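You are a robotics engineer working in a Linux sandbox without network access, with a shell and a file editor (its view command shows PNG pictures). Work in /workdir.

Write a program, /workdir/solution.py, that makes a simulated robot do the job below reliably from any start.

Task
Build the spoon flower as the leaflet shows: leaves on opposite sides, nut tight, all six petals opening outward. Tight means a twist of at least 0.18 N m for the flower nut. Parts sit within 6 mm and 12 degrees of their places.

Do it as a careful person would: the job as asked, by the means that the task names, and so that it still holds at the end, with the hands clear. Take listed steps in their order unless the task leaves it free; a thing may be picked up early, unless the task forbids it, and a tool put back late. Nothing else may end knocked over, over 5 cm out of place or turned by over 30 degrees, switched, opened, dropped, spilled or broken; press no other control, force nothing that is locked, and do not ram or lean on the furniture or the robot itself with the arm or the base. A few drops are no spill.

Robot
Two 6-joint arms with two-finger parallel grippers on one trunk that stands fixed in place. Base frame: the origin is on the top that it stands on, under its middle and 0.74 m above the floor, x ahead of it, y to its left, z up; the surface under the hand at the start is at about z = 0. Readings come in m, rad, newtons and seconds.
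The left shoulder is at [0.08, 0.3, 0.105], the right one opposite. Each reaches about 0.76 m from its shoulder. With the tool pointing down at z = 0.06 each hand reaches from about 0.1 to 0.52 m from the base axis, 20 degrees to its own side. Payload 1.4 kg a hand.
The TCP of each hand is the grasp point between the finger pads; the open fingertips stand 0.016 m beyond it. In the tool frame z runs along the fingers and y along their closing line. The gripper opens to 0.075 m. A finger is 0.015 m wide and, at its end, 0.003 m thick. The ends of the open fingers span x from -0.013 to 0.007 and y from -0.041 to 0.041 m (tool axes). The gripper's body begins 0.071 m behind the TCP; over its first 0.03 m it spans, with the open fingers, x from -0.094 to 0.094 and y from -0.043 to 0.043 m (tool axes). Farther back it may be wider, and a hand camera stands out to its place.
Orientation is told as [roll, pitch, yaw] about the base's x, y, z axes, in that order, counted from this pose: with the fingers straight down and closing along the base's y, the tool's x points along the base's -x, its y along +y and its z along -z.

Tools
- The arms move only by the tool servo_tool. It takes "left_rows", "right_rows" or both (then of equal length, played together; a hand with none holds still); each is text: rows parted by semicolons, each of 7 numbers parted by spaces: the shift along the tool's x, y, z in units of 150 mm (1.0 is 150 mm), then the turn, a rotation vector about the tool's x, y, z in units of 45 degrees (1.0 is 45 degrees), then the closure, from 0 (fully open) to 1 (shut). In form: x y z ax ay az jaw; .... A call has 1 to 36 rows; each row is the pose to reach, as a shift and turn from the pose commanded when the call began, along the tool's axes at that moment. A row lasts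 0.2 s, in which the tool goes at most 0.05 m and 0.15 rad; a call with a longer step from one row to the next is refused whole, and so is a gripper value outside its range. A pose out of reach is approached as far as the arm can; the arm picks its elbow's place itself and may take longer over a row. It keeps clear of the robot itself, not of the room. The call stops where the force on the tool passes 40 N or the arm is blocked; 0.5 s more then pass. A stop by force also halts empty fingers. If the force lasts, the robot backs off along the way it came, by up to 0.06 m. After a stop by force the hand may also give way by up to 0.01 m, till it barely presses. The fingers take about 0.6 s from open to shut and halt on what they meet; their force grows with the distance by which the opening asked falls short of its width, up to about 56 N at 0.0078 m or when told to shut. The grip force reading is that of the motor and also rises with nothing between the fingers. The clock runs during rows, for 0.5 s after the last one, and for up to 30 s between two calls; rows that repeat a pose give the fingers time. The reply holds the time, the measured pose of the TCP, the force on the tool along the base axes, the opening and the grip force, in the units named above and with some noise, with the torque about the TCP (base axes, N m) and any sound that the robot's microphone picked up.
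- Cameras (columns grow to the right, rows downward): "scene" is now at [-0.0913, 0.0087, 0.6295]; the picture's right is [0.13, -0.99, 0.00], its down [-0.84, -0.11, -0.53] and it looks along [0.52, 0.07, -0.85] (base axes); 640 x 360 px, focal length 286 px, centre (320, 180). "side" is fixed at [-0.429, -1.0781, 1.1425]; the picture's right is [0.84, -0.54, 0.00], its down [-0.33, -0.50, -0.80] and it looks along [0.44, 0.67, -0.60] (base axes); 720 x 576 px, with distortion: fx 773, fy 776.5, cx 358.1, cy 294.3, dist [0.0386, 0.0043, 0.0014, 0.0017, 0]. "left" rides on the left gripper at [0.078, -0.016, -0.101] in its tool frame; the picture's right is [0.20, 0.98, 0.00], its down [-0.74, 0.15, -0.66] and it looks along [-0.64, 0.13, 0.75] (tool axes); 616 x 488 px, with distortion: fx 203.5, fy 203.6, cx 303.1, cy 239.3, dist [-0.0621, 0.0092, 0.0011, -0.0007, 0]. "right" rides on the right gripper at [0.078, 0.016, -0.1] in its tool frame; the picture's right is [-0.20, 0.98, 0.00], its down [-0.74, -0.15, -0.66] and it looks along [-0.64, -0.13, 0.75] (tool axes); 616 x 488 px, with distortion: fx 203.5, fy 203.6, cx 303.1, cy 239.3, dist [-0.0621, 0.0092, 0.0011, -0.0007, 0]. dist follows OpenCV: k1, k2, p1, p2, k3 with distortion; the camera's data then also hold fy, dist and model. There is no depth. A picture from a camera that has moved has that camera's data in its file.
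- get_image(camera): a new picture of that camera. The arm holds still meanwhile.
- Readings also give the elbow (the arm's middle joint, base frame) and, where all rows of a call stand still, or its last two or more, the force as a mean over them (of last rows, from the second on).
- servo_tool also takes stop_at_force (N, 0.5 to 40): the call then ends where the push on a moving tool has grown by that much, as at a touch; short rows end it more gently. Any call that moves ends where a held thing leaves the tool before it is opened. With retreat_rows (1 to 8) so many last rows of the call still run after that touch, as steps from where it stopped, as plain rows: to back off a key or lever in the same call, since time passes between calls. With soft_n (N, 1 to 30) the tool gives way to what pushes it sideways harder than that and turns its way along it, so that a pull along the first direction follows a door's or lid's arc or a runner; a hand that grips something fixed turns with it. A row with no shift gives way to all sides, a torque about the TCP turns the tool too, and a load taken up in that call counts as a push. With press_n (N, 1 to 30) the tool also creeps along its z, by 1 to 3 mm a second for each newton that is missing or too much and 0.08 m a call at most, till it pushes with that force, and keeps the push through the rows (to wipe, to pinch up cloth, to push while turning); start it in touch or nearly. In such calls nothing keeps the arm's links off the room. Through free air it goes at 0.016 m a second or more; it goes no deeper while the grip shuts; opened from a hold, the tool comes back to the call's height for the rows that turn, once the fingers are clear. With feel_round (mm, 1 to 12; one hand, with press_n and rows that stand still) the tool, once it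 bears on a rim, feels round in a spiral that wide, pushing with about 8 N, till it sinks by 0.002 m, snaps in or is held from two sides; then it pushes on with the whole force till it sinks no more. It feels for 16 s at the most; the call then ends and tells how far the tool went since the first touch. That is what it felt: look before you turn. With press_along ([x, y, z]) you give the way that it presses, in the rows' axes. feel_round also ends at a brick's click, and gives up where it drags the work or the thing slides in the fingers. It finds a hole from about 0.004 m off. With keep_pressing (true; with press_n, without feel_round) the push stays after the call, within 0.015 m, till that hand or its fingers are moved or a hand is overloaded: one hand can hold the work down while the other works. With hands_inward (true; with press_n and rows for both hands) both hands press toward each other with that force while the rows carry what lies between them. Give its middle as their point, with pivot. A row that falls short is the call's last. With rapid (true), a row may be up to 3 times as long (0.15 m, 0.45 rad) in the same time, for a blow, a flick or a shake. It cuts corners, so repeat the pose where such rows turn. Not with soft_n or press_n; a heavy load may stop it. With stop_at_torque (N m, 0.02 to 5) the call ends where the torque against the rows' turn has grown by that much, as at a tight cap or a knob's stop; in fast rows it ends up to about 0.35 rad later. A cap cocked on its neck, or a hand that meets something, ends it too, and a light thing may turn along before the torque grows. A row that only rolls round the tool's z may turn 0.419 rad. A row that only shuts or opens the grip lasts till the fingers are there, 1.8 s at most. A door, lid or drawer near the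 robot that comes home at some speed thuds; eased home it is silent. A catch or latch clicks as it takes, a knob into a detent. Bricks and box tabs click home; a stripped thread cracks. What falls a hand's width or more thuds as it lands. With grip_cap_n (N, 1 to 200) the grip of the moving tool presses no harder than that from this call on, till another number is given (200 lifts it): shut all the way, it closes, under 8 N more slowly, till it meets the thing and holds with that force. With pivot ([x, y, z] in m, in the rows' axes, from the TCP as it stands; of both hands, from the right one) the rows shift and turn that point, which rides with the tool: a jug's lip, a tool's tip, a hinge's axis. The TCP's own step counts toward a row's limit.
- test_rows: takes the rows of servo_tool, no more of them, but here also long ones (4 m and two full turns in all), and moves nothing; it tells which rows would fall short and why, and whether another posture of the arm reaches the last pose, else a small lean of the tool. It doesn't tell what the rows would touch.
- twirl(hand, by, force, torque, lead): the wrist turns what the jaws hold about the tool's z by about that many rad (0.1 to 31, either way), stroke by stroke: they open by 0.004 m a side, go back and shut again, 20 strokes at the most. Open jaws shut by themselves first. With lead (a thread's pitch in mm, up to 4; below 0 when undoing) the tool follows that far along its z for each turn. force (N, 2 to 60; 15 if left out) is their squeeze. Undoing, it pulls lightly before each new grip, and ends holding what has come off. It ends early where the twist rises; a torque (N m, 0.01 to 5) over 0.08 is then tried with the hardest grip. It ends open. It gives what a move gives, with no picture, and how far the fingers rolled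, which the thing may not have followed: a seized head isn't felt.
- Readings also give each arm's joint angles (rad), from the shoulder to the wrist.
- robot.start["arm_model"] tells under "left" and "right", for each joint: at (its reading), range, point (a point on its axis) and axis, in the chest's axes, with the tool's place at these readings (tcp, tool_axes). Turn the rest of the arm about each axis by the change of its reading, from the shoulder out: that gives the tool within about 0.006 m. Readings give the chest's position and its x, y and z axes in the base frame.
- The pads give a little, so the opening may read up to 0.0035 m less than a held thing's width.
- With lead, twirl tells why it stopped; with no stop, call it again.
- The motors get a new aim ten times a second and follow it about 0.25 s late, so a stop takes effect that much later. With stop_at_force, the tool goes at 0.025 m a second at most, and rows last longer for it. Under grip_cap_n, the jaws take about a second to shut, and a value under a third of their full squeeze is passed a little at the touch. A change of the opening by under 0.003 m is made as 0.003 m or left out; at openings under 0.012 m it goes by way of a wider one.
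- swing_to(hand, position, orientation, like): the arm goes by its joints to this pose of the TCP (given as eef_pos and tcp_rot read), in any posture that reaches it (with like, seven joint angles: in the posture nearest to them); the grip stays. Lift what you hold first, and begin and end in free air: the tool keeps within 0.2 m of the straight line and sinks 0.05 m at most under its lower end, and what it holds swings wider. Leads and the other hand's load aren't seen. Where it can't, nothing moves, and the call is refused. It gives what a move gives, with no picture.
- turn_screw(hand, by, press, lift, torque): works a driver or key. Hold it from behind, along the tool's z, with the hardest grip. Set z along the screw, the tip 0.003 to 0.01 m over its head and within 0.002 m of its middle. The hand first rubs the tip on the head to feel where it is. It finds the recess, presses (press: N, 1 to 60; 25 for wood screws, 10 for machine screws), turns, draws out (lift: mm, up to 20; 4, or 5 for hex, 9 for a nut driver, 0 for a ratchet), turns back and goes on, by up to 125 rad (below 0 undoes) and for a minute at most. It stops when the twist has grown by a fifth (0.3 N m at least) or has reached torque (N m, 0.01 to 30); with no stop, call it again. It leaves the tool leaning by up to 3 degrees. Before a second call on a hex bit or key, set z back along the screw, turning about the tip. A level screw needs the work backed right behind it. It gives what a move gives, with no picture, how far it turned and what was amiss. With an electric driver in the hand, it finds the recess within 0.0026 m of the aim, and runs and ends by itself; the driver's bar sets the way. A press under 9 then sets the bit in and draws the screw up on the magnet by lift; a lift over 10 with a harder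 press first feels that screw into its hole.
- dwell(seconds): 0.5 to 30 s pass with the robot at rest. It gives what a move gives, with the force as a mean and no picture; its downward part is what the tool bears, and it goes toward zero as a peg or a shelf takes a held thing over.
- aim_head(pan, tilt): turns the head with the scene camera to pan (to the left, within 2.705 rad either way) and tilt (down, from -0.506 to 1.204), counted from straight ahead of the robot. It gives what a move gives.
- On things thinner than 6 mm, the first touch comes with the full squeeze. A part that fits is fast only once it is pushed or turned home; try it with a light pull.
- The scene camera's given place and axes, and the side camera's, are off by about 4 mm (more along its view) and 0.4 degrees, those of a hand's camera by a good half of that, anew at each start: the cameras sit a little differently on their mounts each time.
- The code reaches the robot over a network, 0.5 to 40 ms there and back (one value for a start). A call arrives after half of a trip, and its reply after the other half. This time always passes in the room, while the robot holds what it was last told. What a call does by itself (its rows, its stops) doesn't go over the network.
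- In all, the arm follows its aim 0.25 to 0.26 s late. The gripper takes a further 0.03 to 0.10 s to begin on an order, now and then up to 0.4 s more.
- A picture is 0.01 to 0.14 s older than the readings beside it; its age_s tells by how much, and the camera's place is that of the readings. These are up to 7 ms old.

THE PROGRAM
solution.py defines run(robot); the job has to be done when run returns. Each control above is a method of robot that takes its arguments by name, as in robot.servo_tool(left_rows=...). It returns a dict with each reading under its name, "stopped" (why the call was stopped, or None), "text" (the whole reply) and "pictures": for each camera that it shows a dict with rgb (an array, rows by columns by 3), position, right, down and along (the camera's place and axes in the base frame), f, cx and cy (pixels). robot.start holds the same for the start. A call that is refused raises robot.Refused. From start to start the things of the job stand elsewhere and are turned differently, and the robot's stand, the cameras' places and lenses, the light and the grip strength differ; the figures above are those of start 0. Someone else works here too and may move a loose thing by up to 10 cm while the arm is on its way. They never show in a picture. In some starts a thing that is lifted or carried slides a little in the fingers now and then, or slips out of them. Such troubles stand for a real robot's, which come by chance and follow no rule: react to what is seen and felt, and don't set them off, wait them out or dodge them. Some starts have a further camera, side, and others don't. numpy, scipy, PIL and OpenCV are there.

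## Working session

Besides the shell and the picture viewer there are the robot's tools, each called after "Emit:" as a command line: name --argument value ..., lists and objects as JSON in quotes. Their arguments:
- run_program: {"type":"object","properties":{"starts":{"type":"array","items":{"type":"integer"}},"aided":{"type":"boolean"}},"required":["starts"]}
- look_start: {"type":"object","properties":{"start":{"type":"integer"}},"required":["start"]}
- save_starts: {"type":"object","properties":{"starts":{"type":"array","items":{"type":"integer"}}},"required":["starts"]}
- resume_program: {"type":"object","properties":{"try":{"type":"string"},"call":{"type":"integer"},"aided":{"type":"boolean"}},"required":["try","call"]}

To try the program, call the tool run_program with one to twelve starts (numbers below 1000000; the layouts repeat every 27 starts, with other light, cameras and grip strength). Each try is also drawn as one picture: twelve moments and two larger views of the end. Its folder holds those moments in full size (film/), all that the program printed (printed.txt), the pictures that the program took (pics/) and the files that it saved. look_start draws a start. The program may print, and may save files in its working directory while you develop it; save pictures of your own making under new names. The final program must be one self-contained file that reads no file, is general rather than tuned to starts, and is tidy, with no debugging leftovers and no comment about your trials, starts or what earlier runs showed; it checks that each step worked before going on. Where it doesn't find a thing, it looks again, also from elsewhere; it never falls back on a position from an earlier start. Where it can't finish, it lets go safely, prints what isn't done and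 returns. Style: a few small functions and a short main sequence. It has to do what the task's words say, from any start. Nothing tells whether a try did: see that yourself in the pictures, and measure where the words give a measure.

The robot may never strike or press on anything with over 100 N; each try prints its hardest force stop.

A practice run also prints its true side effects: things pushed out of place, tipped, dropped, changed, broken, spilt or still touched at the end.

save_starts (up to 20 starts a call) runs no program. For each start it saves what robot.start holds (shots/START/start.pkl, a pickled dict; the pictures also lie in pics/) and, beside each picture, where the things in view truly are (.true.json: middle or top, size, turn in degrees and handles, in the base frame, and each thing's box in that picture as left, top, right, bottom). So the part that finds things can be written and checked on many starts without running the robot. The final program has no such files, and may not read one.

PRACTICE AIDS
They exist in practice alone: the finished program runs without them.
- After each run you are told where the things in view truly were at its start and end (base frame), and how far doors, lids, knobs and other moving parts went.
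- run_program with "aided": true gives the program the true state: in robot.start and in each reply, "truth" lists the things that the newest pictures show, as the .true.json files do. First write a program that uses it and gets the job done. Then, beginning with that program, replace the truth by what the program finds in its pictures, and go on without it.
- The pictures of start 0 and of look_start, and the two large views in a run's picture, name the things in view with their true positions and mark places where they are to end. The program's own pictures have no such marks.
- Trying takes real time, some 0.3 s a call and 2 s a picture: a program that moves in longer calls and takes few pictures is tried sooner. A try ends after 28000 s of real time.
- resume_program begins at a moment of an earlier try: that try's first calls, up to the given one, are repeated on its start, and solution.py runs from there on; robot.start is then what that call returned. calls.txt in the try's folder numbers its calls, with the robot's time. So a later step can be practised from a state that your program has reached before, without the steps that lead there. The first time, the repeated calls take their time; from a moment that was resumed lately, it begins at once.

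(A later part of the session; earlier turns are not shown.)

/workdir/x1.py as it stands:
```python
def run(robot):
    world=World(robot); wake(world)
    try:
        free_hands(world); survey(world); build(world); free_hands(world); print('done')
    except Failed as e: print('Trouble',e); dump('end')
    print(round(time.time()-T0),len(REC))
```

View /workdir/v/a.png

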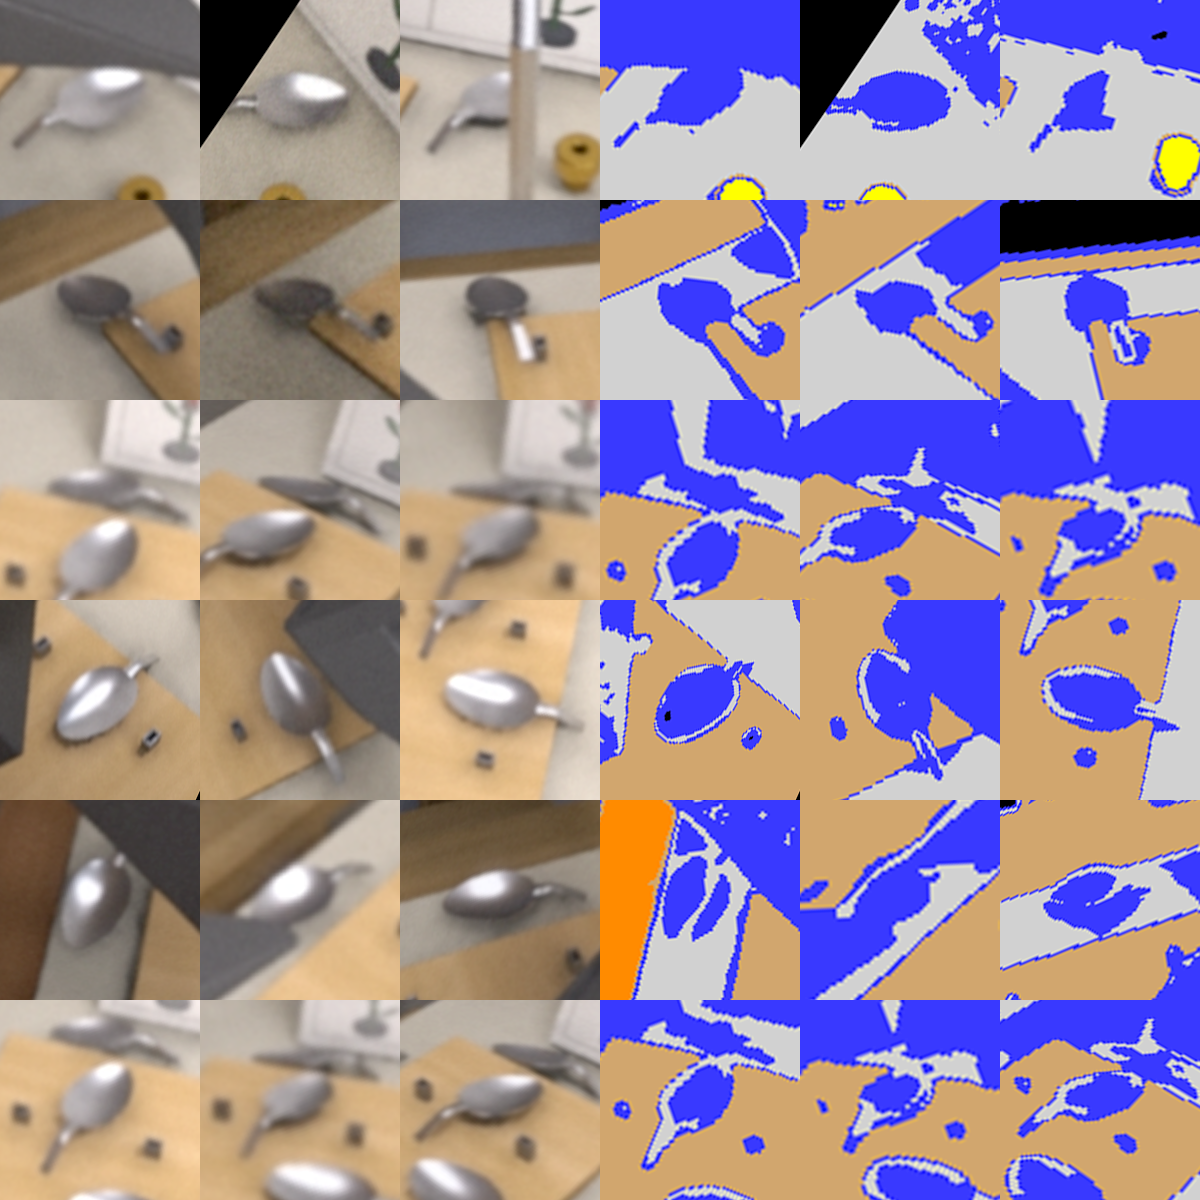

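```bash
cd /workdir; ls; wc -l src/* dev2.py x1.py
```

```text
__pycache__
b_camera_sift.py
ba.py
build.py
cal0.pkl
cal25.pkl
core.py
crops.py
data.py
dev.py
dev2.py
dither.pkl
err25.pkl
fiterr.py
free0.pkl
free25.pkl
grip_view.py
kin.py
lib0.py
mock.py
mock2.py
mock3.py
mock4.py
mont.py
old
old_views.py
pics
plot.py
pulse.pkl
runs
selfcol.pkl
shapefit.py
shots
show.py
solution.py
src
start0
t1.py
t10.py
t11.py
t12.py
t13.py
t14.py
t15.py
t16.py
t17.py
t18.py
t19.py
t2.py
t20.py
t21.py
t22.py
t23.py
t24.py
t25.py
t26.py
t3.py
t4.py
t5.py
t6.py
t7.py
t8.py
t9.py
truth.py
v
viz.py
x1.py
x2.py
xlib.py
  144 src/a_base.py
   93 src/b_camera.py
  124 src/c_shapes.py
  143 src/d_fit.py
  104 src/e_arm.py
  121 src/f_room.py
  107 src/g_world.py
  133 src/h_grasp.py
  147 src/i_find.py
  200 src/j_survey.py
  166 src/k_pick.py
  216 src/l_mount.py
   52 src/m_main.py
   89 dev2.py
    6 x1.py
 1845 total
```

```bash
cd /workdir; cat src/a_base.py src/b_camera.py src/c_shapes.py
```

```text
"""Builds the spoon flower of the leaflet."""
import contextlib
import copy
import functools
import itertools
import operator

import cv2
import numpy as np
from scipy import ndimage
from scipy.linalg import block_diag
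from scipy.spatial import ConvexHull, cKDTree
from scipy.spatial.transform import Rotation

MM, DEG = 0.001, np.pi / 180
RNG = np.random.default_rng(0)


class Failed(Exception):
    """A step did not work."""


class Blocked(Failed):
    """There is no free way."""


# ---------------------------------------------------------------- poses: 4 x 4 matrices or stacks of them

def shift(x=0.0, y=0.0, z=0.0):
    xyz = np.stack(np.broadcast_arrays(x, y, z), -1)
    T = np.tile(np.eye(4), xyz.shape[:-1] + (1, 1))
    T[..., :3, 3] = xyz
    return T


def turn(axis, angle):
    i, j = {"x": (1, 2), "y": (2, 0), "z": (0, 1)}[axis]
    T = np.tile(np.eye(4), np.shape(angle) + (1, 1))
    T[..., i, i] = T[..., j, j] = np.cos(angle)
    T[..., j, i], T[..., i, j] = np.sin(angle), -np.sin(angle)
    return T


def twist(v):
    """The pose with shift v[:3] and rotation vector v[3:]."""
    T = shift(*v[:3])
    T[:3, :3] = Rotation.from_rotvec(v[3:]).as_matrix()
    return T


def untwist(T):
    return np.r_[T[:3, 3], Rotation.from_matrix(T[:3, :3]).as_rotvec()]


def adjoint(T):
    """The matrix that turns small twists in that frame into twists in the base frame."""
    R = T[:3, :3]
    return np.block([[R, np.cross(T[:3, 3], R.T).T], [np.zeros((3, 3)), R]])


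def apply(T, points):
    return np.atleast_2d(points) @ np.swapaxes(T[..., :3, :3], -1, -2) + T[..., None, :3, 3]


def unit(v):
    return v / (np.linalg.norm(v, axis=-1, keepdims=True) + 1e-12)


def wrap(angle, period=2 * np.pi):
    return (angle + period / 2) % period - period / 2


def heading(v):
    return np.arctan2(v[..., 1], v[..., 0])


inv, norm, first = np.linalg.inv, np.linalg.norm, operator.itemgetter(0)
DOWN = turn("y", np.pi)


def pointing(yaw, tilt):
    """A hand with level closing line whose fingers lean from straight down toward yaw."""
    return turn("z", yaw) @ turn("y", -np.asarray(tilt)) @ DOWN


# ---------------------------------------------------------------- kinematics

SHOULDER = {"left": np.array([0.06, 0.3, 0.105]), "right": np.array([0.06, -0.3, 0.105])}
LINKS = [shift(x=0.02), shift(z=0.264), shift(-0.06, 0, 0.245), shift(z=0.074), shift(), shift(0.044, 0, 0.1662)]
AXES = "zyyyxz"
LOW = np.array([-2.5, -1.535, 0.55, -1.535, -1.42, -2.059])
HIGH = np.array([2.5, 2.059, 3.054, 1.535, 1.42, 2.059])


def frames(side, q):
    """The frames of the six joints and of the tool."""
    T, out = shift(*SHOULDER[side]), []
    for j in range(6):
        out.append(T @ turn(AXES[j], q[..., j]))
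        T = out[-1] @ LINKS[j]
    return out + [T]


def forward(side, q):
    return frames(side, q)[-1]


def backward(side, T):
    """Joint angles for tool poses; out of reach they lie outside the limits."""
    wrist = (T @ inv(LINKS[5]))[..., :3, 3] - SHOULDER[side]
    base = heading(wrist)
    M = turn("z", -base) @ T
    pitch = wrap(np.arctan2(M[..., 0, 2], M[..., 2, 2]) - 2) + 2
    r = np.hypot(wrist[..., 0], wrist[..., 1]) - 0.02 - 0.074 * np.sin(pitch)
    z = wrist[..., 2] - 0.074 * np.cos(pitch)
    upper, fore = 0.264, np.hypot(0.245, 0.06)
    bend = np.arccos(np.clip((r * r + z * z - upper ** 2 - fore ** 2) / (2 * upper * fore), -1, 1))
    lean = np.arctan2(r, z) - np.arctan2(fore * np.sin(bend), upper + fore * np.cos(bend))
    elbow = bend + np.arctan2(0.06, 0.245)
    return np.stack([base, lean, elbow, pitch - lean - elbow, -np.arcsin(np.clip(M[..., 1, 2], -1, 1)),
                     np.arctan2(M[..., 1, 0], M[..., 1, 1])], -1)


def slack(q):
    """How far the joints are from their limits, and the wrist from the first joint's axis."""
    lean, fore, pitch = np.moveaxis(np.cumsum(q[..., 1:4], -1), -1, 0)
    radius = 0.02 + 0.264 * np.sin(lean) + 0.245 * np.sin(fore) - 0.06 * np.cos(fore) + 0.074 * np.sin(pitch)
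    return np.minimum(np.minimum(q - LOW, HIGH - q).min(-1), 5 * (radius - 0.06))


def jacobian(side, q):
    """The twist of the hand for each joint."""
    return np.array([adjoint(F)[:, 3 + "xyz".index(axis)] for F, axis in zip(frames(side, q), AXES)]).T


def sag(side, q):
    """The pattern in which the joints give under the arm's weight."""
    F = frames(side, q)
    torque = np.zeros(np.shape(q))
    for mass, link, centre in (1.4, 1, (0, 0, 0.13)), (1, 2, (-0.03, 0, 0.12)), (0.8, 4, (0, 0, 0)), (0.8, 5, (0.015, 0, 0.08)):
        for j in range(1, link + 1):
            lever = apply(F[link], centre)[..., 0, :] - F[j][..., :3, 3]
            torque[..., j] -= 9.81 * mass * np.cross(F[j][..., :3, "xyz".index(AXES[j])], lever)[..., 2]
    return torque * np.array([0, 0.05, 0.1, 0.25, 0.7, 0]) * DEG
# ---------------------------------------------------------------- cameras

MOUNT = {"left": twist([0.07816, -0.01608, -0.10106, -0.59919, -0.48825, 1.30391]),
         "right": twist([0.07807, 0.01617, -0.10019, -0.51501, -0.63256, 1.68987])}
# An arm's errors: six joint zeros, six plays, the sag, six figures each for its own seat and its camera's.
ERROR_MEAN = np.r_[np.zeros(6), np.array([0.1, 0.03, 0.04, 0.08, 0.2, 0.25]) * DEG, 1.1, 0, 0, 0, 0, -0.8 * DEG, np.zeros(7)]
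ERROR_SPREAD = np.r_[np.array([0.2, 1, 1.2, 2.5, 1.6, 2.2, 0.06, 0.03, 0.04, 0.06, 0.15, 0.2]) * DEG, 0.4,
                     [20 * MM] * 3, [0.4 * DEG] * 3, [2 * MM] * 3, [0.25 * DEG] * 3]
JOINT_NOISE = np.array([0.06, 0.04, 0.05, 0.08, 0.12, 0.15]) * DEG
HOME = np.array([0, 0.431, 1.328, 1.384, 0, 0])     # in this posture the hand's place is read nearly right


def joint_errors(side, q, play):
    """The matrix that turns an arm's errors into true minus read joint angles."""
    return np.c_[np.eye(6), -np.diag(play), sag(side, q), np.zeros((6, 12))]


def hand_motion(side, q, play):
    """The matrix that turns small changes of an arm's errors into the twist of its hand."""
    seat = np.c_[np.zeros((6, 13)), adjoint(shift(*SHOULDER[side])), np.zeros((6, 6))]
    return jacobian(side, q) @ joint_errors(side, q, play) + seat


def error_weight(side):
    """The inverse covariance of an arm's errors."""
    at_home = (adjoint(shift(*-forward(side, HOME)[:3, 3])) @ hand_motion(side, HOME, np.zeros(6)))[:3] / (3 * MM)
    return np.diag(ERROR_SPREAD ** -2) + at_home.T @ at_home


class View:
    """A picture and the pose of its camera."""

    def __init__(self, picture, arm, robot_balls):
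        self.rgb, self.arm = picture["rgb"], arm
        self.f = np.array([picture["f"], picture.get("fy", picture["f"])])
        self.centre = np.array([picture["cx"], picture["cy"]])
        self.dist = np.array(picture.get("dist", np.zeros(5)), float)
        self.T = shift(*picture["position"])
        self.T[:3, :3] = Rotation.from_matrix(np.c_[picture["right"], picture["down"], picture["along"]]).as_matrix()
        if arm:
            self.q = backward(arm.side, self.T @ inv(MOUNT[arm.side]))
            self.play, self.gap, self.noise = arm.play, arm.gap, np.zeros(6)
            self.place()
        self.open = self.past_robot(robot_balls)

    def past_robot(self, balls):
        """The mask of the pixels in which the robot is not in the way."""
        rows, columns = np.mgrid[2:self.rgb.shape[0]:4, 2:self.rgb.shape[1]:4]
        reach = balls[:, :3] - self.eye
        ahead = self.rays(np.c_[columns.ravel(), rows.ravel()]) @ reach.T
        free = (ahead < np.sqrt(np.maximum((reach ** 2).sum(1) - balls[:, 3] ** 2, 0))).all(1)
        mask = cv2.resize(free.reshape(rows.shape).astype(np.uint8), self.rgb.shape[1::-1])
        for solid in hand_solids(self.gap) if self.arm else []:
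            cv2.fillConvexPoly(mask, cv2.convexHull(self.project(apply(self.hand, solid.points)).astype(np.int32)), 0)
        return cv2.erode(mask, np.ones((7, 7)), borderValue=0)

    def place(self):
        errors = joint_errors(self.arm.side, self.q, self.play) @ self.arm.errors
        self.hand = self.arm.base @ forward(self.arm.side, self.q + errors + self.noise)
        self.T = self.hand @ self.arm.mount()

    def motion(self):
        """How the camera moves with its arm's errors and with the noise of its own joint angles."""
        return np.c_[hand_motion(self.arm.side, self.q, self.play)[:, :-6], adjoint(self.T), jacobian(self.arm.side, self.q)]

    @property
    def eye(self):
        return self.T[:3, 3]

    def project(self, points):
        """Pixels of points; those behind the camera land outside the picture."""
        P = (points - self.eye) @ self.T[:3, :3]
        z = np.maximum(P[..., 2], 1e-4)
        x, y = np.clip(P[..., 0] / z, -2.5, 2.5), np.clip(P[..., 1] / z, -2.5, 2.5)
        k1, k2, p1, p2, k3 = self.dist
        r = x * x + y * y
        return np.stack([x * k + 2 * p1 * x * y + p2 * (r + 2 * x * x),
                         y * k + 2 * p2 * x * y + p1 * (r + 2 * y * y)], -1) * self.f + self.centre

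    def flat(self, pixels):
        """Pixels as undistorted points at unit depth."""
        points = ((pixels - self.centre) / self.f).reshape(-1, 1, 2)
        return cv2.undistortPointsIter(points, np.eye(3), self.dist, None, None, (3, 30, 1e-9))[:, 0]

    def rays(self, pixels):
        return unit(np.c_[self.flat(pixels), np.ones(len(pixels))]) @ self.T[:3, :3].T

    def inside(self, pixels, border=3):
        return ((pixels > border) & (pixels < np.array(self.rgb.shape[1::-1]) - 1 - border)).all(-1)

    def shows(self, pixels):
        return sample(self.open, pixels) > 0
# ---------------------------------------------------------------- shapes, in millimetres

def thin(points, pitch):
    return points[np.unique(np.round(points / pitch), axis=0, return_index=True)[1]]


class Solid:
    """A convex body with points along its edges."""

    def __init__(self, points, pitch=2.0):
        self.points = np.asarray(points, float) * MM
        hull = ConvexHull(self.points)
        self.planes = np.unique(hull.equations.round(7), axis=0)
        rows = []
        for a, (corners, neighbours) in enumerate(zip(hull.simplices, hull.neighbors)):
            for k, b in enumerate(neighbours):
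                if a < b and hull.equations[a, :3] @ hull.equations[b, :3] < 0.99999:
                    p, q = self.points[np.delete(corners, k)]
                    if np.cross(*hull.equations[[a, b], :3]) @ (q - p) < 0:
                        p, q = q, p
                    n = max(1, round(norm(q - p) / (pitch * MM)))
                    rows += [(p + (q - p) * (i + 0.5) / n, unit(q - p), *hull.equations[[a, b], :3]) for i in range(n)]
        self.edges = np.array(rows)

    def skin(self, pitch=2.5 * MM):
        """Points all over the surface."""
        points = []
        for corners in self.points[ConvexHull(self.points).simplices]:
            n = int(norm(corners - np.roll(corners, 1, 0), axis=1).max() / pitch) + 1
            points.append(np.array([(i, j, n - i - j) for i in range(n + 1) for j in range(n + 1 - i)]) / n @ corners)
        return thin(np.vstack(points), pitch)

    def hides(self, eye, points, margin):
        """Which of the points lie behind this body, grown by the margin."""
        height = self.planes[:, :3] @ eye + self.planes[:, 3] - margin
        rate = (points - eye) @ self.planes[:, :3].T
        with np.errstate(divide="ignore", invalid="ignore"):
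            t = -height / rate
        return np.where(rate < 0, t, 0).max(1) < np.where(rate >= 0, t, 1).min(1).clip(max=1)


def box(x, y, z):
    return np.array(list(itertools.product(x, y, z)), float)


def ring(radius, z, n=24, phase=0.0):
    angle = phase + np.arange(n) * 2 * np.pi / n
    return np.c_[radius * np.cos(angle), radius * np.sin(angle), np.full(n, z)]


def drum(radius, low, high, n=24, phase=0.0):
    return np.r_[ring(radius, low, n, phase), ring(radius, high, n, phase)]


FINGER = np.array([(6.5, 0, 16), (-8.5, 0, 16), (6.5, 3, 16), (-8.5, 3, 16), (6.5, 0, -70), (6.5, 23, -70),
                   (-85, 0, -70), (-85, 23, -70)], float)
PALM = Solid(box((-105, 5), (-45, 45), (-110, -68)), 20)
WRIST = Solid(drum(31, -200, -105, 12) - [44, 0, 0], 20)


@functools.lru_cache(64)
def hand_solids(gap):
    finger = FINGER + [0, gap / 2 / MM, 0]
    return [Solid(finger, 20), Solid(finger * [1, -1, 1], 20), PALM, WRIST]


class Shape:
    """A thing: convex solids and the rims of the holes in their tops."""

    def __init__(self, solids, rims=()):
        self.solids, self.rims = [Solid(points) for points in solids], list(rims)
        self.points = np.vstack([s.points for s in self.solids])
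        lids = [Solid(np.r_[rim, rim - [0, 0, 10]], 1.5).edges for rim in rims]
        self.middle = (self.points.min(0) + self.points.max(0)) / 2
        self.skin = np.vstack([s.skin() for s in self.solids])
        self.edges = np.vstack([s.edges for s in self.solids] + [e[(abs(e[:, 1, 2]) < 0.5) & (e[:, 0, 2] > e[:, 0, 2].mean())]
                                                                 for e in lids])

    def near(self, point, radius):
        """The same with only the edges around that point."""
        piece = copy.copy(self)
        piece.edges = self.edges[norm(self.edges[:, 0] - point, axis=1) < radius]
        return piece


def bar(p, q, width, thickness):
    """A bar between two points (x, z)."""
    across = unit(np.array([q[1] - p[1], 0, p[0] - q[0]])) * thickness / 2
    return [np.array([x, y, z]) + side * across for x, z in (p, q) for y in (-width / 2, width / 2) for side in (-1, 1)]


def bowl(frame, length, width, egg):
    """A spoon's bowl with its rim in the frame's x-y plane."""
    x, y, _ = ring(1, 0, 36).T
    rim = np.c_[x * length / 2, y * width / 2 * (1 - egg * x), 0 * x]
    return apply(frame, np.vstack([rim * k - [0, 0, 7 * (1 - k * k)] for k in (1, 0.75, 0.4)]) * MM) / MM


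def hexagon(radius, low, high):
    """A six-sided prism with a flat toward x."""
    return drum(radius, low, high, 6, np.pi / 6)


def six(points):
    return list(apply(turn("z", np.arange(6) * np.pi / 3), points))


BOWLS = {"leaf": shift(0.059, 0, 0.029) @ turn("y", -32.6 * DEG), "petal": shift(0.0239, 0, 0.0533) @ turn("y", -51.2 * DEG)}
PEGS = (-110, -55), (-110, 0), (-110, 55), (-50, 55), (20, 55), (100, -45), (100, 40)
SHAPES = {
    "stand": Shape([np.r_[drum(55, 0, 16, 48), ring(52, 20, 48)], hexagon(4.65, 20, 169), np.r_[drum(3.9, 169, 188), ring(3, 189)]]),
    "petal board": Shape([box((-135, 135), (-75, 75), (1.5, 9))]
                         + [box((x - 3, x + 3), (y - 5, y + 5), (10, 22.5)) for x in (-105, -15, 75) for y in (-40, 40)]),
    "stem board": Shape([box((-140, 140), (-85, 85), (1.5, 9))] + [box((x - 12, x + 12), (23, 31), (10, 19.5)) for x in (-50, 20)]
                        + [drum(3.5, 10, 22, 12) + [x, y, 0] for x, y in PEGS]),
    "sleeve": Shape([drum(8, 0, 36)], [ring(5.2, 36)]),
    "leaf": Shape([hexagon(10.4, 0, 12), bar((9, 3), (32.5, 15), 6, 3), bowl(BOWLS["leaf"], 62, 36, 0.18)],
                  [ring(4.8, 12, 6, np.pi / 6)]),
    "holder": Shape([drum(26, 0, 4.3, 36), hexagon(12.5, 4, 18)] + six(box((17.4, 23.6), (-5, 5), (4, 18))),
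                    [ring(4.8, 18, 6, np.pi / 6)] + six(box((19.3, 21.7), (-3.2, 3.2), (18,)))),
    "disc": Shape([drum(15, 0, 8, 36)], [ring(4.5, 8)]),
    "nut": Shape([drum(7.8, 0, 13), np.r_[drum(12.5, 14, 25), drum(11.5, 13, 26)]], [ring(4, 26)]),
    "petal": Shape([box((-1.1, 1.1), (-3, 3), (0, 24)), bar((0, 24), (7.2, 33.2), 6, 2), bowl(BOWLS["petal"], 57, 37, 0.15)]),
}
```

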